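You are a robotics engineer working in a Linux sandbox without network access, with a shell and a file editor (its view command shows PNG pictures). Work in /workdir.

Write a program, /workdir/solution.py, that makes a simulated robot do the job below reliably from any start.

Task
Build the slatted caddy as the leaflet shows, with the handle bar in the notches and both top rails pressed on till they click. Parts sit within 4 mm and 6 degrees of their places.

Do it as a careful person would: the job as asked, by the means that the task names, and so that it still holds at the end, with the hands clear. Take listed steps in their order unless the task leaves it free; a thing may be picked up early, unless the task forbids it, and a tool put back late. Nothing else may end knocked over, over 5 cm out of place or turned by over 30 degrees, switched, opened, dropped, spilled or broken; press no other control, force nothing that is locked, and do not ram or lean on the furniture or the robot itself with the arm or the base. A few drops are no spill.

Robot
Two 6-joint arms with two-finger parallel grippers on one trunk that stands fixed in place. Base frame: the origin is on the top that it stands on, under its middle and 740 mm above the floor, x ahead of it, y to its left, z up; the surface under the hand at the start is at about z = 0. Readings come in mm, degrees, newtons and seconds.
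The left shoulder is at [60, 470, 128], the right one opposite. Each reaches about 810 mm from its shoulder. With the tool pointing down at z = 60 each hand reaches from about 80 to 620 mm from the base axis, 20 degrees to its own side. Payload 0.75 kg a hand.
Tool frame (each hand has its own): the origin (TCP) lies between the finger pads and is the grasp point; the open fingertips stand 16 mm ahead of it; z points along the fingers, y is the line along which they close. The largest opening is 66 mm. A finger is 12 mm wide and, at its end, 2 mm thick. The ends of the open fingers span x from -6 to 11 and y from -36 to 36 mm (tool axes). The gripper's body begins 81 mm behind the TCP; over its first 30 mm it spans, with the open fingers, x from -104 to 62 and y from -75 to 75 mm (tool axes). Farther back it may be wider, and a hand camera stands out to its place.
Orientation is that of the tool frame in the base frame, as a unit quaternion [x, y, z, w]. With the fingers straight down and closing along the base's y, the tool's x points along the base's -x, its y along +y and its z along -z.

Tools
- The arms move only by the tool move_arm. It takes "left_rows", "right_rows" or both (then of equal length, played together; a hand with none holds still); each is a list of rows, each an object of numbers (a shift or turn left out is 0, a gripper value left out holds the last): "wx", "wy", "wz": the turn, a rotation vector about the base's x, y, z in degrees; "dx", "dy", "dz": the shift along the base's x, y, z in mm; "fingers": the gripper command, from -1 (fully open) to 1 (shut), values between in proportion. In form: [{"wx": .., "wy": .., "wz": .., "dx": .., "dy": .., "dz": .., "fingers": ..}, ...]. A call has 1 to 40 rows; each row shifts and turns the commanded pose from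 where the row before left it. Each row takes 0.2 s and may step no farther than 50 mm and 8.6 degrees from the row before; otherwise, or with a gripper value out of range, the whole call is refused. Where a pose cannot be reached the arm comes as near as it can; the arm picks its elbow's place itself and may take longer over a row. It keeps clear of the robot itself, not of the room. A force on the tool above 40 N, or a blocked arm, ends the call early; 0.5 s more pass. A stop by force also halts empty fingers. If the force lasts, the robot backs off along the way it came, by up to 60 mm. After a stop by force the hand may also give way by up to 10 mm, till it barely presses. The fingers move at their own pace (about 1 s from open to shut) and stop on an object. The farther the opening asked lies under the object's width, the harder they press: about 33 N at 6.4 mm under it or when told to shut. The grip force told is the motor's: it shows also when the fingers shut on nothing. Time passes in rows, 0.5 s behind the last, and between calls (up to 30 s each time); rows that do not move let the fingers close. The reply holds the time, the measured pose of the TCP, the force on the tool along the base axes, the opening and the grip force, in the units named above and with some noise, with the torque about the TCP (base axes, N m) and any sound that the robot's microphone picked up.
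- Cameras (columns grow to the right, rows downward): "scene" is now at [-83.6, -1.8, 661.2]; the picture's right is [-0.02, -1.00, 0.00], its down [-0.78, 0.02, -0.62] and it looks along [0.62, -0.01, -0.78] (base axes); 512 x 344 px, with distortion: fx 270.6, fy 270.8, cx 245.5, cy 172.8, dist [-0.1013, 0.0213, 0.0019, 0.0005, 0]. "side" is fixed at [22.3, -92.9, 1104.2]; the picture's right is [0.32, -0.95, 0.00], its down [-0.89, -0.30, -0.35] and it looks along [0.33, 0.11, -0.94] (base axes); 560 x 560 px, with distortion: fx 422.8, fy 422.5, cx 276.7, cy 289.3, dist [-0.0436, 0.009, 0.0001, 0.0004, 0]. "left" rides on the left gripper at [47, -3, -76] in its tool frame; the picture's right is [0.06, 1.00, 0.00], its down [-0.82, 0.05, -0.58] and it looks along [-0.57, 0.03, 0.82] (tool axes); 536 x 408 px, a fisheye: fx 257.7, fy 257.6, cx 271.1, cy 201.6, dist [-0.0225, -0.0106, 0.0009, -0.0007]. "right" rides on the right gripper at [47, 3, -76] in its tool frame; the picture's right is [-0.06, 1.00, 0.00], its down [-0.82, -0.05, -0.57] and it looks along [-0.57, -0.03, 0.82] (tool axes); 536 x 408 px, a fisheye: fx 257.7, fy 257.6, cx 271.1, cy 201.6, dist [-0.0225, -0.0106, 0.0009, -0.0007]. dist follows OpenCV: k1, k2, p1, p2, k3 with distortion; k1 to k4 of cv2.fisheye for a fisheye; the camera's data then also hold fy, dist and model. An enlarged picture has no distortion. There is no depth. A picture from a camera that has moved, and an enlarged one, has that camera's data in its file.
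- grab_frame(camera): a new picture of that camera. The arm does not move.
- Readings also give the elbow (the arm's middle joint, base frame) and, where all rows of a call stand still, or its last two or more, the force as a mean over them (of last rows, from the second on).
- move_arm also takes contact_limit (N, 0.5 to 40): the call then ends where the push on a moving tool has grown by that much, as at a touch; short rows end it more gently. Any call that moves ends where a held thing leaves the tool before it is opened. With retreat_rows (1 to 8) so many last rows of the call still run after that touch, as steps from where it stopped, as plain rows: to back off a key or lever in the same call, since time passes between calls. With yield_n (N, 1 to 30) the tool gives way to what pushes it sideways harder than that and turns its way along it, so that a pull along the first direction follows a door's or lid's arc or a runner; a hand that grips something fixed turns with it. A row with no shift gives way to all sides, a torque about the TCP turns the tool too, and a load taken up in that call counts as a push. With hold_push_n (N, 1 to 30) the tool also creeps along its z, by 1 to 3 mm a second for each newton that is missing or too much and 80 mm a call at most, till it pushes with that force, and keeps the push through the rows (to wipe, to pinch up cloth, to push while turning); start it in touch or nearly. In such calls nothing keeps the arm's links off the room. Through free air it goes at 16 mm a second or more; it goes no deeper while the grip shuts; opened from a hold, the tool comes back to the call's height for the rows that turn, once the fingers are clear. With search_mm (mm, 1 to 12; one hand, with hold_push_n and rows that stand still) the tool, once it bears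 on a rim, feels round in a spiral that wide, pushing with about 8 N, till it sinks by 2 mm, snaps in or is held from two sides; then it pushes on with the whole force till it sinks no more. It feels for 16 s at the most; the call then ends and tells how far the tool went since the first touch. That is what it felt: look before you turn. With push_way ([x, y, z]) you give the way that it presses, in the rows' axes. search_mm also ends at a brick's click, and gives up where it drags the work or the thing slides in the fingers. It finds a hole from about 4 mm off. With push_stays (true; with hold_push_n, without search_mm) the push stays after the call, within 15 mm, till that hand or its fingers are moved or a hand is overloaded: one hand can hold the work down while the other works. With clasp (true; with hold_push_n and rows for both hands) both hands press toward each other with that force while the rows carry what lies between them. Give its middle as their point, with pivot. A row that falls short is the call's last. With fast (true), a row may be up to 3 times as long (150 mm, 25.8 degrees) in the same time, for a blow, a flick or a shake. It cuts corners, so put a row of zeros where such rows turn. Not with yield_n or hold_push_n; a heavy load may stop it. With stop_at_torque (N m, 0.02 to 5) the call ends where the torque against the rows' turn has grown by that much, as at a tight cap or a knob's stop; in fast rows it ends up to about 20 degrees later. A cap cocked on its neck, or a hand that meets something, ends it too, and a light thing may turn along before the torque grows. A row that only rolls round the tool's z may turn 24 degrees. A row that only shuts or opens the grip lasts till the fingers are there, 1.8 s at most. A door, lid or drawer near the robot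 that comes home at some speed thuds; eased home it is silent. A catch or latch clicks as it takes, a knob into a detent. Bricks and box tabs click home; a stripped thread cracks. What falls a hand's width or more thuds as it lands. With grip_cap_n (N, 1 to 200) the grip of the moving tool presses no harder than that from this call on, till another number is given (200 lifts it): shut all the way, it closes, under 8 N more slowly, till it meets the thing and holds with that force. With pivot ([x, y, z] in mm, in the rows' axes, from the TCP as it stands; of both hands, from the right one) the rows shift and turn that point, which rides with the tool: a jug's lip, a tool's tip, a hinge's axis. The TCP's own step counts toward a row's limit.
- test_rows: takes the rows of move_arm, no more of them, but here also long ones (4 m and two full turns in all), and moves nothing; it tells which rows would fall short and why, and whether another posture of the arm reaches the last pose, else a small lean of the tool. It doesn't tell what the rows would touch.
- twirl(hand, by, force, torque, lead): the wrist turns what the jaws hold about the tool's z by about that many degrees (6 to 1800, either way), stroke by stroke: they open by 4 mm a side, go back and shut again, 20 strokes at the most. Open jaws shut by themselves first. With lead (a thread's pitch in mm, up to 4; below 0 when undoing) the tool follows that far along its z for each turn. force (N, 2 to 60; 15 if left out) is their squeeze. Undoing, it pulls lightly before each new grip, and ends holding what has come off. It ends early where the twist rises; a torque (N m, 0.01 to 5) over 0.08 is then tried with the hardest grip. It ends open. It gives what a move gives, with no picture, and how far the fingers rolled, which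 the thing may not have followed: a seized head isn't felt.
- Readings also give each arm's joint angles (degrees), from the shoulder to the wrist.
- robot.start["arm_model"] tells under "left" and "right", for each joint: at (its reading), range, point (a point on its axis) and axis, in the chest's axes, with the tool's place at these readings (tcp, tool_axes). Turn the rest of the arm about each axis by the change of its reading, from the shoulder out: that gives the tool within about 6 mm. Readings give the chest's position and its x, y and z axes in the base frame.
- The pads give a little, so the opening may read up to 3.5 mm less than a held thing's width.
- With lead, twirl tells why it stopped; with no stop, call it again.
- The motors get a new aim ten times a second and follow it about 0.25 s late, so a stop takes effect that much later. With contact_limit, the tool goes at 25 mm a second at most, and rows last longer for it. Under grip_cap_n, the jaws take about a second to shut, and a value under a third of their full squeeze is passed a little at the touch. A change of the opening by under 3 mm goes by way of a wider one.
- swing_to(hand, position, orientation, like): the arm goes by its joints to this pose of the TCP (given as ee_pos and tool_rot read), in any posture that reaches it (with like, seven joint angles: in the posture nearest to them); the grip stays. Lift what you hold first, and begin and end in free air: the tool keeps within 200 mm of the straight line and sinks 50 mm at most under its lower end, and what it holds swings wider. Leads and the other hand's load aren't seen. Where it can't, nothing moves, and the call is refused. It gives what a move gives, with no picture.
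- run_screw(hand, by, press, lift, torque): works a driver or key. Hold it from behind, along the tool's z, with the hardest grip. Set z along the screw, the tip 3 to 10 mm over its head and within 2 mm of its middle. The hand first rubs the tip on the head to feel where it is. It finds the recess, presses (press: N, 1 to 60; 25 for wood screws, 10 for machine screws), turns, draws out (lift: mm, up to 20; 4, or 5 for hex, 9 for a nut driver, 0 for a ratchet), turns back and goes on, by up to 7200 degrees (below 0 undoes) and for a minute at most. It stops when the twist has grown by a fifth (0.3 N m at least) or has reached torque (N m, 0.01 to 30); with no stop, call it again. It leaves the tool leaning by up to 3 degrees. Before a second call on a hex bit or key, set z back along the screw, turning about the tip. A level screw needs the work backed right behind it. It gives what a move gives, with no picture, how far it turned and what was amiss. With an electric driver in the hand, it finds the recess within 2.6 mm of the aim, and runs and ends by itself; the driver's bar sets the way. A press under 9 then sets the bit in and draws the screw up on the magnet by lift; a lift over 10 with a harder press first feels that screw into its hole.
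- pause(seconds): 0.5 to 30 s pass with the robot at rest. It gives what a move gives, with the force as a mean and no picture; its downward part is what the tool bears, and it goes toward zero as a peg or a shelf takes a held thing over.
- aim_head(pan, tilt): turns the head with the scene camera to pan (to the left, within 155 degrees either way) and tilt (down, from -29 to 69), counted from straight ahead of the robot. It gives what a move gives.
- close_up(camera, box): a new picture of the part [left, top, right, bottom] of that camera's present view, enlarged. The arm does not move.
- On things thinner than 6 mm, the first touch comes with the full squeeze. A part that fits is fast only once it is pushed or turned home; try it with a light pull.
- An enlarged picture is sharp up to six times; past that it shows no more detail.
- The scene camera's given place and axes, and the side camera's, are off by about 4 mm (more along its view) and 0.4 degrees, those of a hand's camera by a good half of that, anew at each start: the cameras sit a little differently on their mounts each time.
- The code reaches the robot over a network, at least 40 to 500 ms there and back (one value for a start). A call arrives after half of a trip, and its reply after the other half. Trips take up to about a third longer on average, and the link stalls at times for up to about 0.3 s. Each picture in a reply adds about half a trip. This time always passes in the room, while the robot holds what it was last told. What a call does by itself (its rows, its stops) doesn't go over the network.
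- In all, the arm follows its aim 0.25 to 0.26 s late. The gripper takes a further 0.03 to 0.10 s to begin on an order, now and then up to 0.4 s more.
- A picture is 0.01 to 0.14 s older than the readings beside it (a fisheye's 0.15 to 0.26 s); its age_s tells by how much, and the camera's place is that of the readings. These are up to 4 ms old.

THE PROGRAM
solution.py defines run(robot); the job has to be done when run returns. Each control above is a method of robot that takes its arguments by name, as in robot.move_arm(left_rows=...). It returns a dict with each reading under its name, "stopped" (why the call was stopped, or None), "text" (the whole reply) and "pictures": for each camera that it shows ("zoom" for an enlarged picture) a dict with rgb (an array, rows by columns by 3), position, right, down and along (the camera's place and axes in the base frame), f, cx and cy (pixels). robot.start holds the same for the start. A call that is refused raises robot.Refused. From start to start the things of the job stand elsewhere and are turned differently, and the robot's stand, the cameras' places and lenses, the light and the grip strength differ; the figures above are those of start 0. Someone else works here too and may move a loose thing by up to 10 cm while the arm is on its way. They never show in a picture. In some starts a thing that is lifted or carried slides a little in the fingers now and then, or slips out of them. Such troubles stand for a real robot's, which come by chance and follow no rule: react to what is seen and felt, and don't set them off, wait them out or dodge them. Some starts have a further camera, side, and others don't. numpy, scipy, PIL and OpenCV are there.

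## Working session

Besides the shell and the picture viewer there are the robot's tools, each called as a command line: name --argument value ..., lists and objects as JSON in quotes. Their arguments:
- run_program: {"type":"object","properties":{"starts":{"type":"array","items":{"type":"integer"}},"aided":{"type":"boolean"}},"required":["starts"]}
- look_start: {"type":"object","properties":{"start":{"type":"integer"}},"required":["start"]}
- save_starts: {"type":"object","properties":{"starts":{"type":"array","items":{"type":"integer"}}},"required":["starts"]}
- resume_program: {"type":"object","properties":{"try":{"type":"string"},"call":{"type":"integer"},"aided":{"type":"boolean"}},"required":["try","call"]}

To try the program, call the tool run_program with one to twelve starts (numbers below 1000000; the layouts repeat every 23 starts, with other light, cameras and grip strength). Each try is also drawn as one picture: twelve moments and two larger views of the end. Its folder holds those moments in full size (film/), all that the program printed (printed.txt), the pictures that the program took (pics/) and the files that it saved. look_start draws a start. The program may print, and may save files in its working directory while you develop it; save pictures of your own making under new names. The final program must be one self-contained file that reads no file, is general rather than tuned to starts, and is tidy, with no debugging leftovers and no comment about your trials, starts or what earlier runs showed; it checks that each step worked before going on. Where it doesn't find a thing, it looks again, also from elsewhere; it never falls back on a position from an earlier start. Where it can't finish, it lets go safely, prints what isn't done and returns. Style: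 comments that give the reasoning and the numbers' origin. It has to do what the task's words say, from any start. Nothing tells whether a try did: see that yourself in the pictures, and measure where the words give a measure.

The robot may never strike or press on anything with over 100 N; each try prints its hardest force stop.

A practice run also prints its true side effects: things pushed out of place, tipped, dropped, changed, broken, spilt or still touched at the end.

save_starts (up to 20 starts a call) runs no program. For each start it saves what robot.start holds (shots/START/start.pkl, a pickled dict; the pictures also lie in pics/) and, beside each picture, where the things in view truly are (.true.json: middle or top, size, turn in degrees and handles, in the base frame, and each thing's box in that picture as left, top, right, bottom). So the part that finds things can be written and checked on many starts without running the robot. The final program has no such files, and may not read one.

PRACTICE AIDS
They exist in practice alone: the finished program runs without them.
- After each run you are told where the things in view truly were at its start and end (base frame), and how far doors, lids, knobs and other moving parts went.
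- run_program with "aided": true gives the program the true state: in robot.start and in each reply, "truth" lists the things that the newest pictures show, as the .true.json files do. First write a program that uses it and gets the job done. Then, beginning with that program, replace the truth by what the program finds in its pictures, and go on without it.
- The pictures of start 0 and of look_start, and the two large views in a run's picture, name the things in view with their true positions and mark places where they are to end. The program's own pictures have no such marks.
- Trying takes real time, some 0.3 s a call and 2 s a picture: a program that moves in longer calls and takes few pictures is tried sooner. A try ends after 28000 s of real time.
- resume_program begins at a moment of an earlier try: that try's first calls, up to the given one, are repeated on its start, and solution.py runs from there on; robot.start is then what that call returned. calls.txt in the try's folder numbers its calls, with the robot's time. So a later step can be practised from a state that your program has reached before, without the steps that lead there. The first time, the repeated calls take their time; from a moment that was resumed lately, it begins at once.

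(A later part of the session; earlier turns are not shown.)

```bash
cd /workdir && sed -n 501,780p dev/p4_job.py
```

```text
        return cheapest(ways)

    def relay_pick(self, part):
        """The easiest arm and grip that take a part for the other hand to take over, or None."""
        onward = {arm: self.second_grips(self.other(arm), part) for arm in self.arms}
        ways, best = [], (UNREACHABLE, None)
        for (cost, grip), arm in product(any_grips(part.kind), self.arms):
            tool = part.at() @ grip
            ways.append((cost + (angle(tool[:3, 2], -Z) / 30) ** 2 + effort(arm, tool, 55), arm, grip))
        for cost, arm, grip in cheapest(ways):
            if onward[arm] and cost + onward[arm][0][0] < best[0] and self.can_take(arm, part, grip):
                costs = (more for more, second, _ in onward[arm] if fit_together(part.shape, grip, second))
                best = min(best, (cost + next(costs, UNREACHABLE), (arm, grip)), key=lambda way: way[0])
        return best[1]

    def free_shifts(self, part):
        """Cost and shift over the table, for those that take a part into nothing else. The more
        room a hand finds at the end, the cheaper."""
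        ways = on_table(0, 0, heading(part.at()) + np.arange(0, 360, 30))[:, :3, 0]
        shifts = ways[:, None] * np.arange(0, 121, 10)[:, None]
        points, room = moved(part.at(), fill(part.shape.boxes, 10, 1)) + shifts[:, :, None], np.inf
        for owner, frame, shape in self.world.bodies():
            if owner not in (part, *self.arms):
                room = np.minimum(room, distance(moved(inv(frame), points), shape.boxes).min(-1))
        free = np.logical_and.accumulate(room > np.minimum(room[:, :1], 0) - 1.5, axis=1)
        shifts = shifts[:, 3::2][free[:, 3::2]]
        best = np.full(len(shifts), -20.0)
        grips = [grip for _, grip in side_grips(part.shape, (-40, 0, 40), [0])
                 if len(shifts) and (part.at() @ grip)[2, 2] < -0.6]
        for arm, grip in product(self.arms, grips):
            q = arm.joints(pose(shifts) @ part.at() @ grip)
            opening = open_for(width_in(part.shape, grip))
            room = arm.clearance(q, opening, [part, *self.arms], floor=False)
            best = np.maximum(best, np.where(joint_room(q) > 12, room, -20))
        return cheapest(zip(norm(shifts) / 15 + 14 - best.clip(None, 14), shifts))

    def touches(self, part, shift):
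        """Cost, arm, tool pose and depth of press with which shut fingers can slide a part: from
        behind it, or else by friction on its upper face, which works badly on a slope."""
        frame, ways = part.at(), []

        def surface(way):
            own = way @ frame[:3, :3]
            return frame[:3, 3] + way * (200 - entry(200 * own, -own[None], part.shape.hull[None])[0])

        spots = [(3 + 40 * (1 - np.abs(frame[2, 1:3]).max()), surface(Z), 5)]
        if abs(sin(2 * (heading(frame) - np.degrees(np.arctan2(shift[1], shift[0]))))) < 0.1:
            spots.append((0, surface(-unit(shift)) - 14 * unit(shift) - 3 * Z, 0))
        for (cost, spot, press), arm, yaw, tilt in product(spots, self.arms, range(0, 360, 30), (0, -25, 25)):
            tool = backed(pose(spot, yaw * Z) @ DOWN @ about(Y, tilt), FINGERTIP)
            cost += abs(tilt) / 20 + max(effort(arm, one, 50) for one in (tool, pose(shift) @ tool))
            ways.append((cost, arm, tool, press))
        return cheapest(ways)

    def nudging(self, part):
        """The best arm, tool pose, depth of press and shift that slide a part, or None. A way
        that has been tried from this very place did not work."""
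        tried = [shift for place, shift in self.nudges if norm(place - part.at()[:3, 3]) < 12]
        shifts = [way for way in self.free_shifts(part)
                  if all(angle(unit(way[1]), unit(old)) > 40 for old in tried)]
        ways = cheapest((cost + more, *touch, shift) for cost, shift in shifts[:25]
                        for more, *touch in self.touches(part, shift))
        for _, arm, tool, press, shift in ways[:400]:
            path = pose(np.outer((1, 0.5), shift)) @ tool
            if (self.is_clear(arm, np.r_[raised(path[:1], 50), path], 0, [part], 0)
                    and self.is_clear(arm, backed(tool, STAGES), 0, [part] * bool(press), 0)):
                return arm, tool, press, shift
        return None

    def meeting(self, part, grips):
        """A pose in the air at which the left and the right hand can have these grips, or None.
        Both point down and inwards alike. Beyond the caddy is best, in case the part falls."""
        left, right = grips[self.arms[0]], grips[self.arms[1]]
        up, side = -unit(left[:3, 2] + right[:3, 2]), unit(right[:3, 2] - left[:3, 2])
        centred = np.eye(4)
        centred[:3, :3] = np.cross(side, up), side, up
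        centred = centred @ pose(-(left[:3, 3] + right[:3, 3]) / 2)
        ways = []
        for x, z, yaw in product((270, 320, 370), (200, 250), (0, -20, 20)):
            frame = pose((x, 0, z), yaw * Z) @ centred
            ways.append((z / 50 - x / 100 + abs(yaw) / 20
                         + sum(effort(arm, frame @ grips[arm], 70) for arm in self.arms), frame))
        for _, frame in cheapest(ways):
            if all(self.is_clear(arm, backed(frame @ grips[arm], STAGES), 66, [] if arm.load else [part], 20)
                   for arm in self.arms):
                return frame
        return None

    def awkwardness(self, frames):
        """For each pose of the base, the cost of reaching all seats that are still open."""
        total, taken = 0, []
        for seat in self.open_seats():
            part = next((one for one in self.spare(seat.kind) if one not in taken), None)
            if part is None:
                continue
            taken.append(part)
            best = np.full(len(frames), UNREACHABLE)
            for arm, (cost, grip) in product(self.arms, seat.grips):
                cost += min(2 * PASSING, *(effort(arm, part.at() @ turn @ grip, 55)
                                             for turn in symmetries(seat.kind)))
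                tools = raised(seat.place @ symmetries(seat.kind)[:2] @ grip, seat.mouth + APPROACH)
                wrists = moved(frames, arm.wrist(tools) + arm.shoulder) - arm.shoulder
                costs = strain(wrists) + crowding(moved(frames, tools[:, :3, 3]))
                best = np.minimum(best, cost + costs.min(1))
            total = total + np.minimum(best, 40)
        return total

    def base_room(self, frames):
        """The room round the base's plate in each of these poses."""
        plate = self.base.shape.boxes[0]
        rim = fill([box(plate[:, 0], plate[:, 1], (10, 10))], 12)
        rim = rim[(np.abs(rim) == plate[1]).any(1)]
        points, room = moved(frames, rim), np.full(frames.shape[:-2], 50.0)
        for owner, frame, shape in self.world.bodies():
            if owner not in (*self.arms, *self.world.group(self.base)):
                room = np.minimum(room, distance(moved(inv(frame), points), shape.hull[None]).min(-1))
        return room

    def better_place(self, gain):
        """A step (see change) that slides the base to where the cost of reaching it is so much
        lower, or None."""
        now = self.base.at()
        limit = self.awkwardness(now[None])[0] - gain
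        if limit < 0:
            return None
        shifts = grid(np.arange(-180, 97, 12), np.arange(-144, 145, 12), np.arange(-90, 91, 7.5))
        steps = np.insert(shifts, [2, 2, 2], 0, axis=1)
        cost = (self.awkwardness(changed(now, steps))
                + norm(shifts[:, :2]) / 50 + np.abs(shifts[:, 2]) / 20)
        order = np.argsort(cost)
        order = order[cost[order] < limit]
        shares = np.linspace(0.1, 1, 10)[:, None]
        wanted = np.minimum(self.base_room(now) - 1 + 10 * shares[:, 0], 12)
        for first in range(0, len(order), 200):
            some = steps[order[first:first + 200]]
            some = some[self.base_room(changed(now, some)) >= wanted[-1]]
            for step in some:
                if (self.base_room(changed(now, shares * step)) >= wanted).all():
                    return step
        return None

    def handholds(self):
        """Cost, thing, tool pose on the base and width of the grips that can drag the caddy."""
        for (sx, sy), yaw in product(CORNERS, range(0, 360, 90)):
            yield 0, self.base, pose((sx * POST_X, sy * POST_Y, 75), yaw * Z) @ DOWN, POST
        for seat in self.seats:
            for (cost, grip), turn in product(seat.grips, symmetries(seat.kind)[:2]):
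                if seat.part and cost < 1.2:
                    yield 2 + cost, seat.part, seat.place @ turn @ grip, seat.part.shape.size[1]

    def sliding(self, step):
        """The arm, thing, grip and width that take the base farthest along a step, and the
        base's pose there; or None."""
        frames, ways = changed(self.base.at(), np.linspace(0, 1, 9)[:, None] * step), []
        for arm, (cost, thing, grip, width) in product(self.arms, self.handholds()):
            costs = effort(arm, frames @ grip, 70)
            count = np.argmax(np.r_[costs, UNREACHABLE] >= UNREACHABLE)
            if count > 2 and not arm.load:
                cost += costs[:count].mean() - 3 * count
                ways.append((cost, arm, thing, grip, width, count - 1))
        for _, arm, thing, grip, width, last in cheapest(ways):
            if all(self.is_clear(arm, raised(frames[k] @ grip, STAGES), open_for(width),
                                 self.world.group(self.base) if k else [thing])
                   for k in (0, last // 2, last)):
                return arm, thing, grip, width, frames[last]
        return None

    # ---- handling

    def park(self, arm):
        if np.abs(arm.q - PARK).max() > 5:
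            arm.travel(PARK)
            arm.swing(PARK)

    def take_turn(self, arm):
        """Only one arm works at a time."""
        self.park(self.other(arm))
        self.calibrate(arm)

    def close_on(self, arm, thing, grip, width):
        """Comes up to a thing along the fingers, looking twice, and shuts them on it."""
        # The last look is from where the fingertips are just short of the thing.
        lengths = np.arange(60, 0, -2)
        room = distance(moved(backed(grip, lengths), fill(finger_shape(0).boxes, 6)), thing.shape.boxes)
        short = lengths[np.argmax(room.min(1) < 8)] + 2
        arm.fingers(open_for(width))
        arm.travel(arm.joints(backed(thing.at() @ grip, short + 35)))
        self.see(arm, thing)
        arm.go(backed(thing.at() @ grip, short))
        self.see(arm, thing)
        tool = thing.at() @ grip
        arm.settle(backed(tool, short), 1.0, frame=tool)
        if arm.follow(arm.line(backed(tool, 1), 5), contact_limit=10):
            if norm(change(arm.at(), tool)[:3]) > 4:
                raise Trouble(f"the fingers met something on their way to the {thing.kind}")
        else:
            arm.settle(tool, 1.2, frame=tool)
        debug("grip miss", change(pose(), inv(tool) @ arm.at()), arm.force)  #D
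        arm.fingers(0)
        debug("opening", arm.opening, arm.force)  #D
        if not width - 4.5 < arm.opening < width + 2:  # the pads give by up to 3.5 mm
            raise Trouble(f"the fingers missed the {thing.kind}")

    def take(self, arm, part, grip):
        self.close_on(arm, part, grip, width_in(part.shape, grip))
        # The pads centre the part and square it up; its place along them stays.
        off = change(inv(grip), inv(arm.at()) @ part.at())
        part.put(arm, changed(inv(grip), off * (1, 0, 1, 0, 1, 0)), IN_HAND)

    def pick(self, part, arm, grip):
        self.take_turn(arm)
        self.take(arm, part, grip)
        seat, place = self.entered(part)
        if seat and self.lower(arm, place):
            return self.release(arm, seat, place)
        heights = np.arange(65, 170, 13)
        room = arm.clearance(arm.joints(raised(arm.at(), heights)), arm.opening)
        self.withdraw(arm, heights[np.argmax(np.minimum(room, 15))])
        self.check_grip(arm)
        self.feel(part, [self.hand_picture(arm)])
        debug("in hand", change(inv(grip), part.local()), arm.opening)  #D

    def pass_on(self, giver):
        """Passes the held part to the other hand."""
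        part, taker = giver.load, self.other(giver)
        for _, grip, place in self.second_grips(taker, part):
            if fit_together(part.shape, inv(part.local()), grip) and (
                    place is None or self.can_put(taker, part, grip, place)):
                frame = self.meeting(part, {giver: inv(part.local()), taker: grip})
                if frame is not None:
                    break
        else:
            raise Trouble(f"the {part.kind} can't be put in as it is held")
        debug("PASS", part.kind, giver.side, inv(part.local())[:3, 2:].T.ravel(), grip[:3, 2:].T.ravel(), frame[:3, 3])  #D
        if taker not in self.calibrated:
            self.take_turn(taker)
        self.take_turn(giver)
        giver.travel(giver.joints(frame @ inv(part.local())))
        self.check_grip(giver)
        self.feel(part, [self.hand_picture(giver), self.scene_picture([part])])
        if fit_together(part.shape, inv(part.local()), grip):  # else it has slid, and is planned anew
            opening = open_for(giver.opening)
            self.take(taker, part, grip)
            giver.fingers(opening)
            self.withdraw(giver, 70, backed)
            self.park(giver)
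            self.check_grip(taker)
            self.feel(part, [self.hand_picture(taker)])
            debug("in hand", change(inv(grip), part.local()), taker.opening)  #D

    def nudge(self, part, arm, tool, press, shift):
        """Slides a fallen part that no hand can grip to where there is more room."""
        debug("NUDGE", shift, arm.side, tool[:3, 2:].T.ravel(), press)  #D
        touch = inv(part.at()) @ tool
        self.nudges.append((part.at()[:3, 3], shift))
        self.take_turn(arm)
        arm.fingers(0)
        arm.travel(arm.joints(backed(tool, 50)))
        self.see(arm, part)
        tool = part.at() @ touch
        arm.go(backed(tool, 20))
        arm.follow(arm.line(raised(tool, -press), 4), pressing=True, contact_limit=12)
        debug("touch", arm.force, change(tool, arm.at()))  #D
        arm.follow(arm.line(pose(shift) @ raised(tool, -press), 5), pressing=True, contact_limit=15)
        debug("slid", arm.force, change(tool, arm.at()))  #D
        self.withdraw(arm, 50)
        self.lose(part)
        part.last_place += shift
        self.back_off()
        self.survey()

    def set_down(self, arm):
        """Lays the held part on a free spot of the table, well away from its edges."""
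        part = arm.load
        spots = grid(np.arange(120, 520, 30), np.arange(-480, 481, 30), [20])
        spots = spots[np.abs(norm(spots - arm.shoulder) - 390) < 80]
        room = np.minimum(spots - TABLE[0], TABLE[1] - spots)[:, :2].min(1)
        for owner, frame, shape in self.world.bodies():
            if owner not in (*self.arms, part):
                room = np.minimum(room, distance(moved(inv(frame), spots), shape.hull[None]))
```

```bash
cd /workdir && sed -n 781,1030p dev/p4_job.py
```

```text
        spot = spots[room.argmax()]
        tool = pose(spot, np.degrees(np.arctan2(*(spot - arm.shoulder)[1::-1])) * Z) @ DOWN
        self.take_turn(arm)
        arm.travel(arm.joints(raised(tool, 190)))
        arm.follow(arm.line(tool, 5), pressing=True, contact_limit=6)
        arm.fingers(66)
        self.lose(part)
        self.withdraw(arm, 120)

    def withdraw(self, arm, length, way=raised):
        """Straight up or back as far as the arm gets, and slowly while it is among things."""
        lengths = np.r_[0, 3, 7, 12, 18, np.arange(26, length, 12)]
        path = arm.joints(way(arm.at(), np.r_[lengths[lengths < length], length]))
        path = path[joint_room(path) > 0]
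        stopped = arm.follow(path, pressing=True) if len(path) else None
        if arm.load and arm.force[2] < -7:  # a part weighs under 1 N, the caddy some 10
            arm.follow(path[::-1], pressing=True)
            arm.fingers(open_for(arm.opening))
            self.lose(arm.load)
            raise Trouble("the caddy came up with the part")
        if stopped:
            raise Trouble(f"the {arm.side} arm was held up ({stopped})")

    def slide_base(self, arm, thing, grip, width, goal):
        """Drags the caddy. It twists in the grip, so the head watches how it follows."""
        debug("slide", change(self.base.at(), goal), arm.side, thing.kind, grip[:3, 3])  #D
        self.slides += 1
        self.take_turn(arm)
        self.close_on(arm, thing, inv(thing.at()) @ self.base.at() @ grip, width)
        for _ in range(8):
            start, before = self.base.at(), arm.at()
            left = change(start @ grip, goal @ grip)
            size = max(norm(left[:2]) / 70, abs(left[5]) / 25)  # in steps between two looks
            debug("left", left, arm.force)  #D
            if size < 0.1:
                break
            ahead = changed(start, change(start, goal) * (1, 1, 0, 0, 0, 1) / max(size, 1))
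            aim = changed(arm.tool(arm.goal), change(arm.tool(arm.q), before))
            stopped = arm.follow(arm.line(ahead @ inv(start) @ aim, 8), pressing=True)
            guess = arm.at() @ inv(before) @ start
            self.base.put(None, on_table(*guess[:2, 3], heading(guess)), DRAGGED)
            caddy = self.world.group(self.base)
            if self.world.fit(self.scene_picture(caddy), caddy, SURE) < SURE or stopped:
                break
        arm.fingers(open_for(width + 12))
        self.withdraw(arm, 100)
        self.base.loosen(SHOVED)
        self.see(arm, self.base)

    def offset(self, part, place):
        """Of a part from its place on the base: along, across and up; roll, pitch and yaw."""
        upright = pose(place[:3, 3], heading(place) * Z)
        return change(pose(), inv(self.base.at() @ upright) @ part.at() @ inv(place) @ upright)

    def gap(self, part, place):
        """How far the part's higher end is above its place."""
        off = self.offset(part, place)
        return off[2] + abs(part.shape.size[0] / 2 * sin(off[4]))

    def holding(self, part, place, height):
        """The tool's pose that holds the part so high over its place."""
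        return self.base.at() @ raised(place, height) @ inv(part.local())

    def enter(self, arm, seat, place, sway):
        """Lines the held part up just over its seat, and feels for the way in."""
        part, hover = arm.load, seat.mouth + 5
        foot = (part.local() @ inv(place) @ raised(place, -part.shape.size[2] / 2))[:3, 3]
        arm.go(self.holding(part, place, hover), pace=6)
        for _ in range(3):
            self.watch(arm)
            off = self.offset(part, place)
            arm.settle(self.holding(part, place, hover), 0.6, foot)
            debug("hover", off, self.offset(part, place), change(part.nominal, part.local()))  #D
            if norm(off[:2]) < 3 and norm(off[3:]) < 2:  # so small a correction is sure
                break
        # The arm is a spring: 9 mm beyond the mouth, a part that is held up is pressed with
        # some 6 N, and the hand has come 2 to 5 mm of the way.
        arm.wriggle(self.offset(part, place)[2] - seat.mouth + 1, 8, foot, sway)
        debug("pushed", self.offset(part, place), arm.force)  #D
        # 12 mm deep it shows whether both ends are in: one that is held up tilts the part.
        self.sink(arm, place, max(seat.mouth - 12, 4))
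        self.watch(arm)
        debug("entered?", self.offset(part, place), change(part.nominal, part.local()))  #D
        return self.gap(part, place) < seat.mouth - 6

    def sink(self, arm, place, height):
        """Goes on down till the held part is at this height or bears on something. Friction
        may hold the arm several mm short of its aim."""
        for _ in range(3):
            rest = self.offset(arm.load, place)[2] - height
            if rest > 1.5 and arm.force[2] < 4:
                arm.shift(-min(rest + 2, 7), 2.5)

    def lower(self, arm, place):
        """Takes a part that has entered the rest of the way, levelling it first."""
        part = arm.load
        start = self.offset(part, place)[2]
        heights = np.linspace(start, -2, int(max(start, 0) / 4) + 2)
        stopped = arm.follow(arm.joints(self.holding(part, place, heights)), pressing=True, contact_limit=12)
        if not stopped:
            self.sink(arm, place, 0)
        debug("down", self.offset(part, place), arm.force, stopped)  #D
        if part.kind == "top rail" and self.gap(part, place) < 6:
            for force in CLICK_FORCES:
                arm.push(force, 30)
                debug("pressed", self.offset(part, place), arm.force)  #D
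                arm.follow(arm.line(raised(arm.at(), -1), 4), pressing=True)  # takes the push off
                if self.is_fast(part):
                    return True
        return self.gap(part, place) < 4

    def insert(self, arm, seat, place):
        part = arm.load
        self.take_turn(arm)
        arm.travel(arm.joints(self.holding(part, place, seat.mouth + APPROACH)))
        self.watch(arm)
        debug("above", self.offset(part, place), "mouth", seat.mouth)  #D
        for sway in 3, 4, 5, 5, 6:
            if self.enter(arm, seat, place, sway) and self.lower(arm, place):
                break
            self.withdraw(arm, max(seat.mouth + 10 - self.offset(part, place)[2], 8))
        else:
            raise Trouble(f"the {part.kind} does not go in")
        self.release(arm, seat, place)

    def release(self, arm, seat, place):
        """Lets go of a part that is down, and checks that it sits in its place."""
        part = arm.load
        self.check_grip(arm)
        arm.fingers(open_for(part.shape.size[1]))
        self.seat(part, seat, place)
        self.withdraw(arm, max(60, 150 - arm.at()[2, 3]))
        self.base.loosen(NUDGED)
        pictures = self.hand_picture(arm), self.scene_picture([self.base])
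        for picture in pictures:
            self.world.fit(picture, [one for one in self.world.group(self.base) if one is not part])
        self.inspect(part, pictures, LIKELY)
        if seat.part is None:
            raise Trouble(f"the {part.kind} is not in its place")

    def advance(self):
        """Takes the next step: picks a part up, passes it on or puts it in."""
        kind = self.open_seats()[0].kind
        parts = self.spare(kind)
        if not self.base.known or not parts:
            raise Trouble(f"can't see the {kind if self.base.known else 'base'}")
        # Once the work has begun, the base is only slid if a seat is all but out of reach.
        begun = self.built() or any(arm.load for arm in self.arms)
        step = self.better_place(20 if begun else 5) if self.slides < 3 else None
        way = step is not None and self.sliding(step)
        if way:
            return self.slide_base(*way)
        for arm in self.arms:
            if arm.load is parts[0]:
                grip = inv(arm.load.local())
                for _, seat, place in self.ways_in(arm, kind, grip):
                    if self.can_put(arm, arm.load, grip, place):
                        debug("PLAN put", kind, arm.side, seat.place[:3, 3], arm.joints(self.base.at() @ place @ grip))  #D
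                        return self.insert(arm, seat, place)
                return self.pass_on(arm)
            if arm.load:
                return self.set_down(arm)
        # A part that lies about is cleared away first, even if it takes both hands. One on
        # the base must not be walled in; elsewhere, taking the others may make room round it.
        strays = [part for part in parts if part.parent not in self.holders]
        inside = [part for part in strays if distance(
            (inv(self.base.at()) @ part.at())[:3, 3], self.base.shape.hull[None]) < 0]
        picks = (self.direct_pick, self.pick), (self.relay_pick, self.pick)
        nudges = [(self.nudging, self.nudge)]
        for some, means in (strays, picks), (inside, nudges), (parts[len(strays):], picks), (strays, nudges):
            for (plan, act), part in product(means, some):
                way = plan(part)
                if way:
                    debug("PLAN pick", kind, way[0].side, way[1][:3, 3], way[1][:3, 2], (part.at() @ way[1])[:3, 2])  #D
                    return act(part, *way)
        for part in strays:
            self.lose(part)  # it may have been misjudged
        raise Trouble(f"no hand can take the {kind} to its place")

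    def back_off(self):
        """Takes both hands out of the way; a part that is still held comes along."""
        for arm in self.arms:
            if arm.load and arm.opening < 5:
                self.lose(arm.load)
        for arm in sorted(self.arms, key=lambda one: one.load is not None):
            if np.abs(arm.q - PARK).max() > 5:
                arm.goal, arm.trim = arm.q, arm.trim.clip(-0.7, 0.7)
                if not arm.load:
                    arm.fingers(open_for(arm.opening))
                    self.withdraw(arm, 45, backed)
                self.withdraw(arm, max(190 - arm.at()[2, 3], 0))
                arm.swing(arm.q)  # a sudden stop leaves the command unknown
                self.park(arm)

    def empty_hands(self):
        for arm in self.arms:
            if arm.load:
                self.set_down(arm)
                self.park(arm)

    def add_part(self):
        """Three slides of the base, a pick and three passes are the most that a part should take."""
        count = len(self.open_seats())
        for _ in range(9):
            checkpoint(self)  #D
            self.advance()
            if len(self.open_seats()) < count:
                return
        raise Trouble(f"the {self.open_seats()[0].kind} gets no nearer to its place")

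    def build(self):
        """After a setback it looks round and goes on; after several it lays down what it holds,
        to start afresh with that part. The last look round checks the finished caddy."""
        setbacks, fewest, afresh = 0, len(self.seats), False
        while setbacks < 9:
            try:
                self.back_off()
                if afresh:
                    self.empty_hands()
                self.survey()
                if not self.open_seats():
                    return print("The caddy is built.")
                while self.open_seats():
                    self.add_part()
                    if len(self.open_seats()) < fewest:
                        setbacks, fewest = 0, len(self.open_seats())
            except (Trouble, self.robot.Refused) as trouble:
                print(f"Setback: {trouble}.")
                debug("TROUBLE", trouble)  #D
                checkpoint(self)  #D
                setbacks += 1
                afresh = setbacks % 3 == 0 or isinstance(trouble, Fumble)
        self.give_up()

    def give_up(self):
        for step in self.back_off, self.empty_hands:
            try:
                step()
            except (Trouble, self.robot.Refused) as trouble:
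                print(f"While clearing the hands: {trouble}.")
        print("Not done. Not in place:", ", ".join(seat.kind for seat in self.open_seats()) or "unchecked")


def run(robot):
    builder = Builder(robot)
    for arm in builder.arms:
        arm.swing(PARK)
    builder.build()
```

```bash
cd /workdir && grep -nE "INDUCED|RECOVER|TRUTH|TROUBLE|NUDGE|PASS|SWUNG|fallen" runs/033_start10/dbg.txt | cut -c1-260 | head -40; cat /tmp/v.py; cat dev/fit.py
```

```text
31:[31 67s] INDUCED 10.200000000000003 [205.6, 31.9, 182.2]
32:[31 67s] TROUBLE the left arm was held up (induced drop)
47:[44 81s] fallen ([163.0, 81.0, 73.0], [-0.7, 0.7, 0.1], 11759, 0) ([159.0, 80.0, 76.0], [0.6, -0.8, 0.1], 10468, 0) ([166.0, 79.0, 85.0], [-0.6, -0.8, -0.1], 10388, 0)
49:[47 99s] fallen ([165.0, 81.0, 70.0], [-0.7, -0.7, -0.0], 8014, 0) ([188.0, 91.0, 33.0], [0.1, -0.6, 0.8], 4104, 0) ([126.0, 77.0, 91.0], [-1.0, 0.2, 0.1], 4026, 0)
52:[47 99s] RECOVER found long slat [164.9  80.8  69.7] [-0.7 -0.7  0. ] 0.9989366580618129
53:[47 99s] TRUTH [('long side slat', [161.0, 80.0, 70.0], 172.0)]
64:[61 140s] PASS long slat left [  0.3   0.9  -0.  -20.7 -14.1  -0.1] [ 0.  -0.  -1.  35.   0.  12.5] [379.1   1.4 192.6]
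109:[117 270s] INDUCED 6.7999999999999545 [145.1, 237.1, 113.7]
110:[117 270s] TROUBLE the left arm was held up (induced drop)
124:[130 284s] fallen ([167.0, 279.0, 31.0], [0.0, -0.0, 1.0], 5556, 0) ([161.0, 274.0, 43.0], [0.1, 0.0, -1.0], 5433, 0) ([169.0, 280.0, 39.0], [0.1, 0.1, 1.0], 5302, 0)
126:[133 301s] fallen ([166.0, 279.0, 32.0], [0.0, 0.0, -1.0], 6096, 0) ([162.0, 275.0, 43.0], [0.1, 0.1, -1.0], 5511, 0) ([171.0, 287.0, 34.0], [0.1, 0.0, -1.0], 5300, 0)
129:[133 301s] RECOVER found long slat [166.8 279.2  30.6] [ 0.  0. -1.] 1.0
130:[133 301s] TRUTH [('long side slat', [167.0, 278.0, 31.0], -123.0)]
217:[216 470s] INDUCED 14.0 [162.5, 40.4, 150.7]
218:[216 470s] TROUBLE the right arm was held up (induced drop)
230:[229 486s] fallen ([199.0, -107.0, 44.0], [0.3, -0.9, -0.3], 1936, 0) ([220.0, -69.0, 44.0], [0.3, 0.8, -0.5], 1898, 0) ([209.0, -108.0, 36.0], [-0.2, 0.9, 0.3], 1820, 0)
232:[232 501s] fallen ([170.0, -88.0, 35.0], [0.3, 1.0, 0.0], 1435, 0) ([230.0, -75.0, 33.0], [-0.1, 0.9, -0.4], 1398, 0) ([171.0, -91.0, 30.0], [-0.1, 1.0, -0.1], 1389, 0)
233:[235 518s] fallen ([632.0, -563.0, 21.0], [0.0, 0.7, 0.7], 1776, 0) ([626.0, -517.0, 24.0], [-0.1, 0.7, -0.7], 1683, 0) ([185.0, -71.0, 40.0], [0.2, 0.9, -0.4], 1629, 0)
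235:[238 528s] fallen ([377.0, -530.0, 28.0], [-0.1, 1.0, 0.3], 1188, 0) ([467.0, -678.0, 15.0], [-0.0, -0.9, 0.4], 1122, 0) ([439.0, -678.0, 14.0], [0.0, -0.9, 0.4], 1108, 0)
237:[243 549s] fallen ([432.0, -677.0, 16.0], [0.0, -0.9, 0.5], 1257, 0) ([456.0, -677.0, 16.0], [0.0, 0.9, 0.5], 1242, 0) ([371.0, -524.0, 27.0], [0.0, 1.0, 0.3], 1217, 0)
239:[248 574s] fallen ([171.0, -91.0, 31.0], [-0.1, 1.0, 0.0], 1730, 0) ([222.0, -77.0, 26.0], [0.0, 1.0, -0.2], 1722, 0) ([170.0, -88.0, 34.0], [0.3, 1.0, -0.0], 1676, 0)
241:[253 600s] fallen ([167.0, -18.0, 33.0], [0.0, 0.8, -0.6], 1547, 0) ([161.0, 3.0, 33.0], [-0.0, 0.8, -0.6], 1461, 0) ([174.0, -48.0, 32.0], [-0.0, 0.8, 0.6], 1433, 0)
243:[258 625s] fallen ([295.0, -355.0, 29.0], [0.0, 0.9, 0.5], 1364, 0) ([304.0, -352.0, 34.0], [-0.1, 0.9, 0.4], 1166, 0) ([176.0, -87.0, 29.0], [-0.0, -0.9, -0.4], 1080, 0)
244:[260 643s] TRUTH [('long side slat', [247.0, -39.0, 39.0], -74.0), ('plain end slat', [172.0, 53.0, 68.0], 25.0), ('long side slat', [127.0, -73.0, 39.0], 106.0)]
245:[261 643s] fallen ([222.0, -69.0, 41.0], [0.3, 0.9, -0.5], 1913, 0) ([174.0, -99.0, 85.0], [-0.4, -0.9, 0.3], 1827, 0) ([196.0, -101.0, 64.0], [0.8, 0.5, 0.4], 1744, 0)
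247:[264 657s] fallen ([230.0, -74.0, 32.0], [-0.0, 0.9, -0.4], 1627, 0) ([171.0, -92.0, 30.0], [-0.0, 1.0, 0.1], 1530, 0) ([229.0, -78.0, 43.0], [0.3, -0.9, 0.4], 1516, 0)
260:[267 676s] fallen ([633.0, -570.0, 20.0], [0.0, 0.7, 0.7], 1806, 0) ([631.0, -561.0, 20.0], [0.0, 0.7, 0.7], 1783, 0) ([634.0, -537.0, 21.0], [0.0, -0.8, -0.7], 1759, 0)
262:[270 687s] fallen ([376.0, -530.0, 25.0], [-0.0, 1.0, 0.3], 1392, 0) ([481.0, -678.0, 14.0], [0.0, 0.9, 0.4], 1265, 0) ([435.0, -678.0, 14.0], [-0.0, 0.9, -0.4], 1258, 0)
276:[275 710s] fallen ([429.0, -657.0, 23.0], [0.0, 0.4, 0.9], 1356, 0) ([420.0, -678.0, 15.0], [0.0, 0.9, -0.4], 1319, 0) ([410.0, -678.0, 14.0], [-0.0, 0.9, -0.4], 1311, 0)
290:[280 735s] fallen ([222.0, -78.0, 26.0], [-0.0, -1.0, 0.2], 1726, 0) ([171.0, -91.0, 31.0], [-0.1, 1.0, 0.0], 1707, 0) ([171.0, -90.0, 29.0], [0.1, -1.0, -0.1], 1681, 0)
304:[285 763s] fallen ([167.0, -17.0, 34.0], [0.0, 0.8, -0.6], 1525, 0) ([159.0, 2.0, 31.0], [-0.0, 0.8, -0.5], 1508, 0) ([174.0, -49.0, 32.0], [0.0, 0.8, 0.6], 1466, 0)
318:[290 789s] fallen ([296.0, -354.0, 30.0], [0.0, 0.9, -0.5], 1373, 0) ([287.0, -355.0, 29.0], [-0.0, -0.9, 0.5], 1321, 0) ([176.0, -87.0, 28.0], [-0.0, 0.9, 0.4], 1052, 0)
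331:[292 809s] TRUTH [('long side slat', [247.0, -39.0, 39.0], -74.0), ('plain end slat', [172.0, 53.0, 68.0], 25.0), ('long side slat', [127.0, -73.0, 39.0], 106.0)]
334:[292 809s] TROUBLE can't see the end slat
346:[299 809s] fallen ([198.0, -106.0, 44.0], [0.4, 0.9, 0.3], 1950, 0) ([222.0, -69.0, 42.0], [0.3, 0.9, -0.4], 1925, 0) ([193.0, -106.0, 50.0], [-0.5, 0.8, -0.4], 1904, 0)
348:[302 826s] fallen ([222.0, -78.0, 23.0], [-0.0, 1.0, -0.0], 1422, 0) ([170.0, -88.0, 34.0], [0.3, 1.0, -0.0], 1422, 0) ([227.0, -81.0, 41.0], [0.2, 0.9, -0.5], 1385, 0)
349:[305 845s] fallen ([633.0, -568.0, 21.0], [0.0, 0.7, 0.7], 1793, 0) ([632.0, -555.0, 20.0], [-0.0, 0.7, 0.7], 1761, 0) ([186.0, -71.0, 38.0], [0.2, 0.9, -0.4], 1607, 0)
351:[308 856s] fallen ([387.0, -679.0, 14.0], [-0.0, -0.9, 0.4], 1375, 0) ([397.0, -678.0, 15.0], [-0.0, 0.9, 0.4], 1361, 0) ([409.0, -678.0, 15.0], [-0.0, 0.9, 0.4], 1345, 0)
353:[313 875s] fallen ([410.0, -656.0, 24.0], [-0.0, 0.4, 0.9], 1462, 0) ([397.0, -677.0, 16.0], [-0.0, 0.9, -0.4], 1367, 0) ([458.0, -678.0, 15.0], [-0.0, 0.9, 0.4], 1318, 0)
355:[318 898s] fallen ([222.0, -77.0, 25.0], [-0.0, 1.0, -0.2], 1742, 0) ([170.0, -88.0, 34.0], [0.2, 1.0, -0.0], 1693, 0) ([171.0, -91.0, 28.0], [-0.1, -1.0, -0.1], 1653, 0)
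exec(open('/workdir/dev/load.py').read())
d=rundir(sys.argv[1]); ims=[]
for c in sys.argv[2:]:
    im=cv2.imread(picfile(d,int(c))); im=cv2.resize(im,(int(im.shape[1]*346/im.shape[0]),346)); cv2.putText(im,c,(4,16),0,.6,(0,255,255),1); ims.append(im)
mont(ims,3)
# usage: fit.py run scale cols n n n ...  -> /tmp/o.png with refitted overlays (n:b = before fitting)
exec(open('/workdir/dev/load.py').read())
ims=[]
for a in sys.argv[4:]:
    r,n=a.split('/') if '/' in a else (sys.argv[1],a)
    W,P,things,rgb=loadfit(r,n.rstrip('b')); b=things[0].local()
    s=0 if n.endswith('b') else W.fit(P,things,0); print(n,things[0].kind,'%.2f'%s,change(b,things[0].local()))
    im=overlay(W,P,things,rgb,float(sys.argv[2])); cv2.putText(im,a,(4,16),0,.6,(0,255,255),1); ims.append(im)
mont(ims,int(sys.argv[3]))
```

```bash
cd /workdir && grep -nE "INDUCED|RECOVER|TRUTH|TROUBLE|NUDGE|PASS|SWUNG|fallen" runs/033_start18/dbg.txt | cut -c1-260 | head -30; echo; grep -nE "INDUCED|RECOVER|TRUTH|TROUBLE|NUDGE|PASS|SWUNG" runs/033_start17/dbg.txt | cut -c1-200 | head -30
```

```text
83:[138 182s] PASS long slat left [  0.9  -0.   -0.5 -25.5  -0.1  13.8] [  0.1   0.    1.   35.   -0.  -12.5] [270.    1.6 204.5]
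110:[166 258s] SWUNG
297:[312 560s] INDUCED 11.200000000000045 [152.1, -41.3, 188.1]
298:[312 560s] TROUBLE the right arm was held up (induced drop)
306:[324 574s] fallen ([238.0, -65.0, 29.0], [0.0, 0.9, 0.3], 3117, 0) ([242.0, -66.0, 24.0], [0.0, 1.0, 0.0], 3073, 0) ([235.0, -65.0, 36.0], [0.2, -0.9, 0.3], 2941, 0)
308:[327 591s] fallen ([240.0, -65.0, 27.0], [-0.0, 1.0, 0.2], 3100, 0) ([244.0, -62.0, 33.0], [-0.2, -1.0, -0.1], 2072, 0) ([217.0, -35.0, 25.0], [0.0, 1.0, 0.1], 1705, 0)
317:[327 591s] RECOVER found notched slat [242.6 -66.4  20.4] [-0.   1.   0.1] 0.9982323236048434
318:[327 591s] TRUTH [('notched end slat', [245.0, -68.0, 22.0], 129.0)]
322:[327 591s] NUDGE [-4.9 29.6  0. ] right [  0.    0.   -1.  242.6 -66.4  42.4] 5
333:[346 640s] fallen ([241.0, -63.0, 28.0], [-0.0, -1.0, 0.3], 3279, 0) ([238.0, -63.0, 36.0], [-0.2, 0.9, 0.3], 2996, 0) ([235.0, -59.0, 36.0], [-0.2, -0.9, 0.3], 2611, 0)
335:[349 657s] fallen ([242.0, -65.0, 23.0], [-0.0, 1.0, 0.0], 3314, 0) ([239.0, -64.0, 28.0], [0.0, 0.9, 0.3], 2890, 0) ([243.0, -61.0, 33.0], [0.1, -1.0, 0.2], 2050, 0)
344:[349 657s] RECOVER found notched slat [242.9 -65.6  21.1] [-0.  1.  0.] 1.0
345:[349 657s] TRUTH [('notched end slat', [246.0, -66.0, 22.0], 129.0)]
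349:[349 657s] NUDGE [-28.1  10.6   0. ] right [  0.    0.   -1.  242.9 -65.6  43.1] 5
360:[368 705s] fallen ([238.0, -61.0, 28.0], [-0.0, 1.0, 0.3], 3363, 0) ([222.0, -56.0, 61.0], [-0.7, 0.6, 0.3], 2357, 0) ([213.0, -57.0, 67.0], [0.2, 0.9, 0.3], 2356, 0)
362:[371 720s] fallen ([239.0, -63.0, 23.0], [-0.0, 1.0, 0.0], 3454, 0) ([238.0, -64.0, 28.0], [0.0, -0.9, 0.3], 3186, 0) ([240.0, -60.0, 35.0], [-0.2, 1.0, 0.2], 2222, 0)
371:[371 720s] RECOVER found notched slat [240.2 -63.6  20.6] [-0.  1.  0.] 0.9999999999999999
372:[371 720s] TRUTH [('notched end slat', [243.0, -64.0, 22.0], 129.0)]
376:[371 720s] NUDGE [23.2 19.   0. ] right [  0.    0.   -1.  240.2 -63.6  42.6] 5
387:[390 768s] fallen ([238.0, -61.0, 28.0], [0.0, 1.0, 0.3], 3338, 0) ([232.0, -61.0, 33.0], [-0.1, -0.9, 0.3], 2981, 0) ([222.0, -59.0, 64.0], [-0.2, 1.0, 0.2], 2377, 0)
389:[393 785s] fallen ([239.0, -63.0, 23.0], [-0.0, 1.0, 0.0], 3455, 0) ([240.0, -60.0, 35.0], [0.2, -1.0, 0.2], 2212, 0) ([226.0, -50.0, 34.0], [0.2, 1.0, 0.2], 1922, 0)
398:[393 785s] RECOVER found notched slat [240.  -63.8  20.6] [-0.  1.  0.] 1.0
399:[393 785s] TRUTH [('notched end slat', [243.0, -65.0, 22.0], 129.0)]
439:[426 857s] TROUBLE the notched slat is not in its place
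462:[452 903s] TROUBLE no hand can take the notched slat to its place
468:[463 924s] fallen ([238.0, -61.0, 28.0], [-0.0, 1.0, 0.3], 3452, 0) ([234.0, -62.0, 33.0], [-0.1, 0.9, 0.3], 3116, 0) ([231.0, -61.0, 41.0], [0.3, -0.9, 0.3], 2986, 0)
470:[466 939s] fallen ([239.0, -64.0, 23.0], [-0.0, 1.0, 0.0], 3697, 0) ([236.0, -62.0, 28.0], [-0.0, -0.9, 0.3], 3295, 0) ([240.0, -61.0, 36.0], [0.2, -1.0, 0.2], 2339, 0)
479:[466 939s] RECOVER found notched slat [239.6 -63.9  21.7] [0. 1. 0.] 0.9707158187584608
480:[466 939s] TRUTH [('notched end slat', [243.0, -65.0, 22.0], 129.0)]
483:[466 939s] TROUBLE no hand can take the notched slat to its place

33:[31 55s] INDUCED 6.800000000000004 [144.6, 236.8, 170.5]
34:[31 55s] TROUBLE the left arm was held up (induced drop)
54:[47 86s] RECOVER found long slat [139.  212.5  31.1] [-0.  0.  1.] 1.0000000000000002
55:[47 86s] TRUTH [('long side slat', [143.0, 214.0, 31.0], -75.0)]
261:[240 470s] INDUCED 9.0 [255.3, -194.8, 175.4]
262:[240 470s] TROUBLE the right arm was held up (induced drop)
281:[255 496s] RECOVER found notched slat [ 172.5 -141.    22.8] [ 0. -0. -1.] 0.987170681219529
282:[255 496s] TRUTH [('notched end slat', [171.0, -141.0, 23.0], 135.0)]
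293:[266 529s] PASS notched slat right [  0.    0.    1.  -31.3  -0.  -13.4] [  0.   1.  -0.  31. -12.   0.] [370.1   0.5 191. ]
303:[285 581s] PASS notched slat left [ -0.    1.   -0.   32.7 -11.6   0. ] [  0.1   0.   -1.  -22.    0.   12.5] [376.   -0.1 191.9]
384:[366 746s] INDUCED 10.100000000000023 [246.5, 17.3, 180.1]
385:[366 746s] TROUBLE the left arm was held up (induced drop)
406:[385 769s] NUDGE [35.  35.7  0. ] left [ -0.   -0.   -1.  354.   35.3  33. ] 5
409:[389 790s] TROUBLE the handle bar is not where it was
442:[418 839s] RECOVER found handle bar [319.1  28.3  75. ] [ 0.6 -0.6  0.6] 0.9927615962809295
443:[418 839s] TRUTH [('handle bar', [320.0, 25.0, 73.0], 107.0)]
453:[428 876s] SWUNG
523:[461 946s] INDUCED 6.5 [380.1, -362.7, 98.8]
524:[461 946s] TROUBLE the right arm was held up (induced drop)
583:[518 1040s] TROUBLE the base is not where it was
601:[530 1070s] TROUBLE the base is not where it was
617:[541 1103s] TROUBLE the base is not where it was
635:[570 1171s] INDUCED 9.099999999999909 [313.4, -116.5, 174.7]
636:[570 1171s] TROUBLE the right arm was held up (induced drop)
```

```bash
cd /workdir && python /tmp/v.py 033_start10 229 231 232 247 248 252
```

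```text
(no output)
```

View /tmp/o.png

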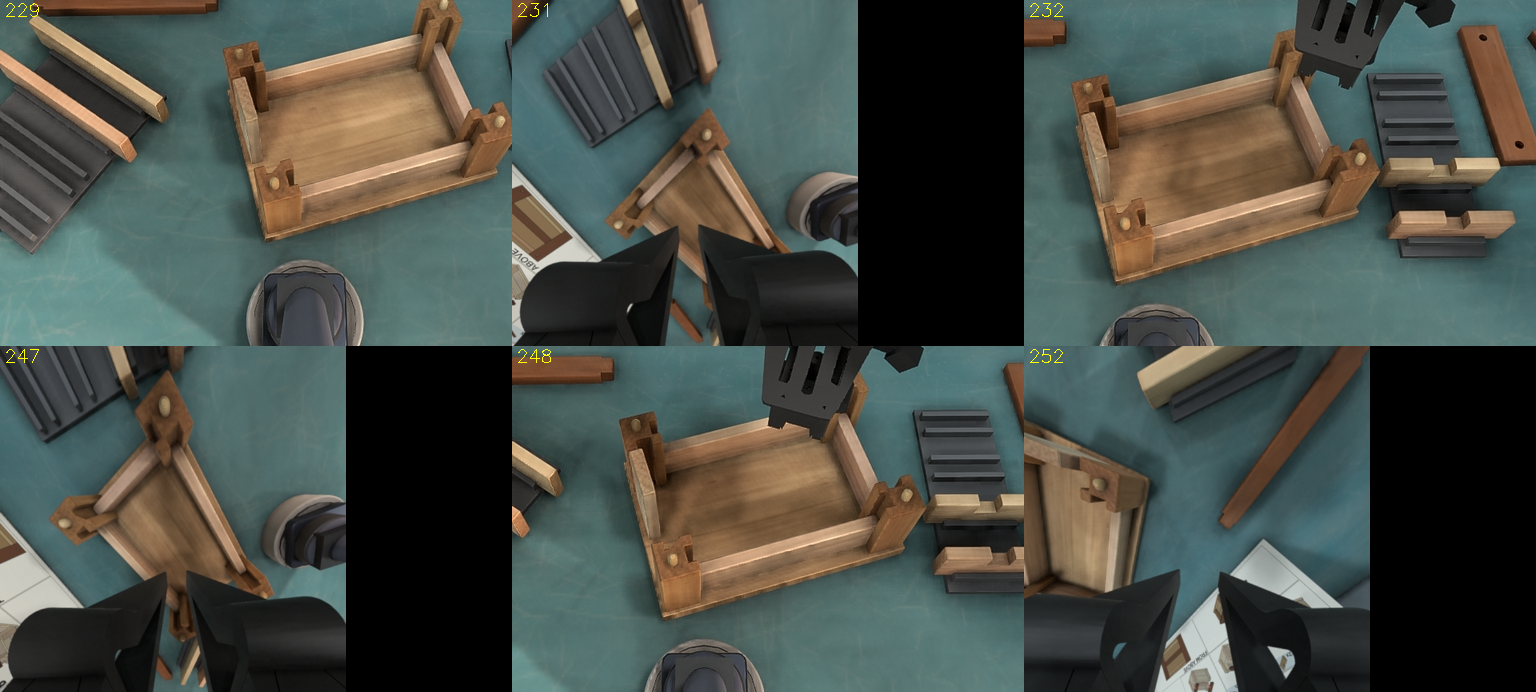

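```bash
cd /workdir && grep -l Traceback runs/03*/dbg.txt runs/029*/dbg.txt; for d in runs/01[6-9]* runs/029* runs/03[0-3]*; do if grep -qE "slipped out|left the|leaves the|no longer" $d/dbg.txt 2>/dev/null; then echo "== $d"; grep -nE "slipped out|left the|leaves the|no longer|RECOVER|INDUCED" $d/dbg.txt | cut -c1-210 | head -5; fi; done 2>/dev/null | head -70
```

```text
runs/033_start10/dbg.txt
== runs/018_start34
146:[145 299s] TEXT move_arm ['heard: thud', 'stopped in row 27 (right hand): the held thing left the tool; the commanded pose is now the measured one']
147:[145 299s] TROUBLE the right arm was held up (stopped in row 27 (right hand): the held thing left the tool; the commanded pose is now the measured one)
== runs/018_start41
223:[228 426s] TROUBLE the long slat has slipped out of the fingers
== runs/029_start238
322:[331 599s] TROUBLE the notched slat has slipped out of the fingers
347:[345 625s] RECOVER found notched slat [ 188.6 -206.7   27.9] [ 0.1 -0.   1. ] 0.9984904454630694
== runs/029_start239
392:[405 711s] TEXT move_arm ['stopped in row 12 (right hand): the held thing left the tool; the commanded pose is now the measured one']
393:[405 711s] TROUBLE the right arm was held up (stopped in row 12 (right hand): the held thing left the tool; the commanded pose is now the measured one)
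== runs/029_start247
32:[23 52s] TEXT move_arm ['stopped in row 8 (left hand): the held thing left the tool; the commanded pose is now the measured one']
33:[23 52s] TROUBLE the left arm was held up (stopped in row 8 (left hand): the held thing left the tool; the commanded pose is now the measured one)
53:[39 84s] RECOVER found long slat [134.6 227.1  31.4] [ 0. -0.  1.] 1.0
232:[196 431s] RECOVER found end slat [ 120.4 -174.4   23. ] [0. 0. 1.] 0.9999999999999998
314:[266 604s] RECOVER found end slat [ 119.7 -175.6   22.5] [0. 0. 1.] 1.0
== runs/030_start236
226:[210 476s] TROUBLE the notched slat has slipped out of the fingers
239:[225 508s] RECOVER found notched slat [ 222.4 -292.6   30.6] [-0.  0. -1.] 0.7850390567946842
253:[245 549s] TEXT move_arm ['stopped in row 9 (right hand): the held thing left the tool; the commanded pose is now the measured one']
254:[245 549s] TROUBLE the right arm was held up (stopped in row 9 (right hand): the held thing left the tool; the commanded pose is now the measured one)
267:[260 582s] RECOVER found notched slat [ 239.1 -361.    19. ] [-0.2 -1.  -0.2] 1.0000000000000002
== runs/030_start248
174:[163 356s] TEXT move_arm ['stopped in row 12 (left hand): the held thing left the tool; the commanded pose is now the measured one']
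175:[163 356s] TROUBLE the left arm was held up (stopped in row 12 (left hand): the held thing left the tool; the commanded pose is now the measured one)
192:[179 390s] RECOVER found long slat [207.3 185.4  26. ] [ 0. -1.  0.] 1.0000000000000004
214:[203 466s] RECOVER found long slat [251.9 253.6  23.8] [ 0.2 -1.   0. ] 1.0000000000000004
== runs/031_start257
358:[322 593s] TEXT move_arm ['stopped in row 12 (right hand): the held thing left the tool; the commanded pose is now the measured one']
359:[322 593s] TROUBLE the right arm was held up (stopped in row 12 (right hand): the held thing left the tool; the commanded pose is now the measured one)
== runs/031_start261
182:[203 366s] TEXT move_arm ['stopped in row 12 (right hand): the held thing left the tool; the commanded pose is now the measured one']
183:[203 366s] TROUBLE the right arm was held up (stopped in row 12 (right hand): the held thing left the tool; the commanded pose is now the measured one)
200:[219 396s] RECOVER found end slat [ 303.8 -262.9   30.1] [ 0.  0. -1.] 1.0
== runs/032_start15
111:[108 258s] INDUCED 12.100000000000023 [300.9, -43.7, 155.9]
130:[124 290s] RECOVER found end slat [400.3 -90.3   5.3] [-0.  1.  0.] 1.0
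191:[208 503s] INDUCED 4.599999999999966 [410.8, -191.2, 107.9]
209:[224 534s] RECOVER found end slat [ 450.5 -201.5   15.9] [-0.  -0.9 -0.5] 1.0000000000000002
232:[248 611s] RECOVER found end slat [ 450.8 -241.6   14.5] [ 0.   0.9 -0.5] 1.0
== runs/032_start7
41:[41 87s] INDUCED 7.699999999999989 [118.1, 241.4, 184.2]
62:[57 120s] RECOVER found long slat [123.7 191.8  30.8] [-0. -0.  1.] 1.0
103:[101 219s] TEXT move_arm ['stopped in row 12 (left hand): the held thing left the tool; the commanded pose is now the measured one']
104:[101 219s] TROUBLE the left arm was held up (stopped in row 12 (left hand): the held thing left the tool; the commanded pose is now the measured one)
123:[117 251s] RECOVER found long slat [170.3 213.9  30.6] [-0.  0.  1.] 1.0000000000000002
```

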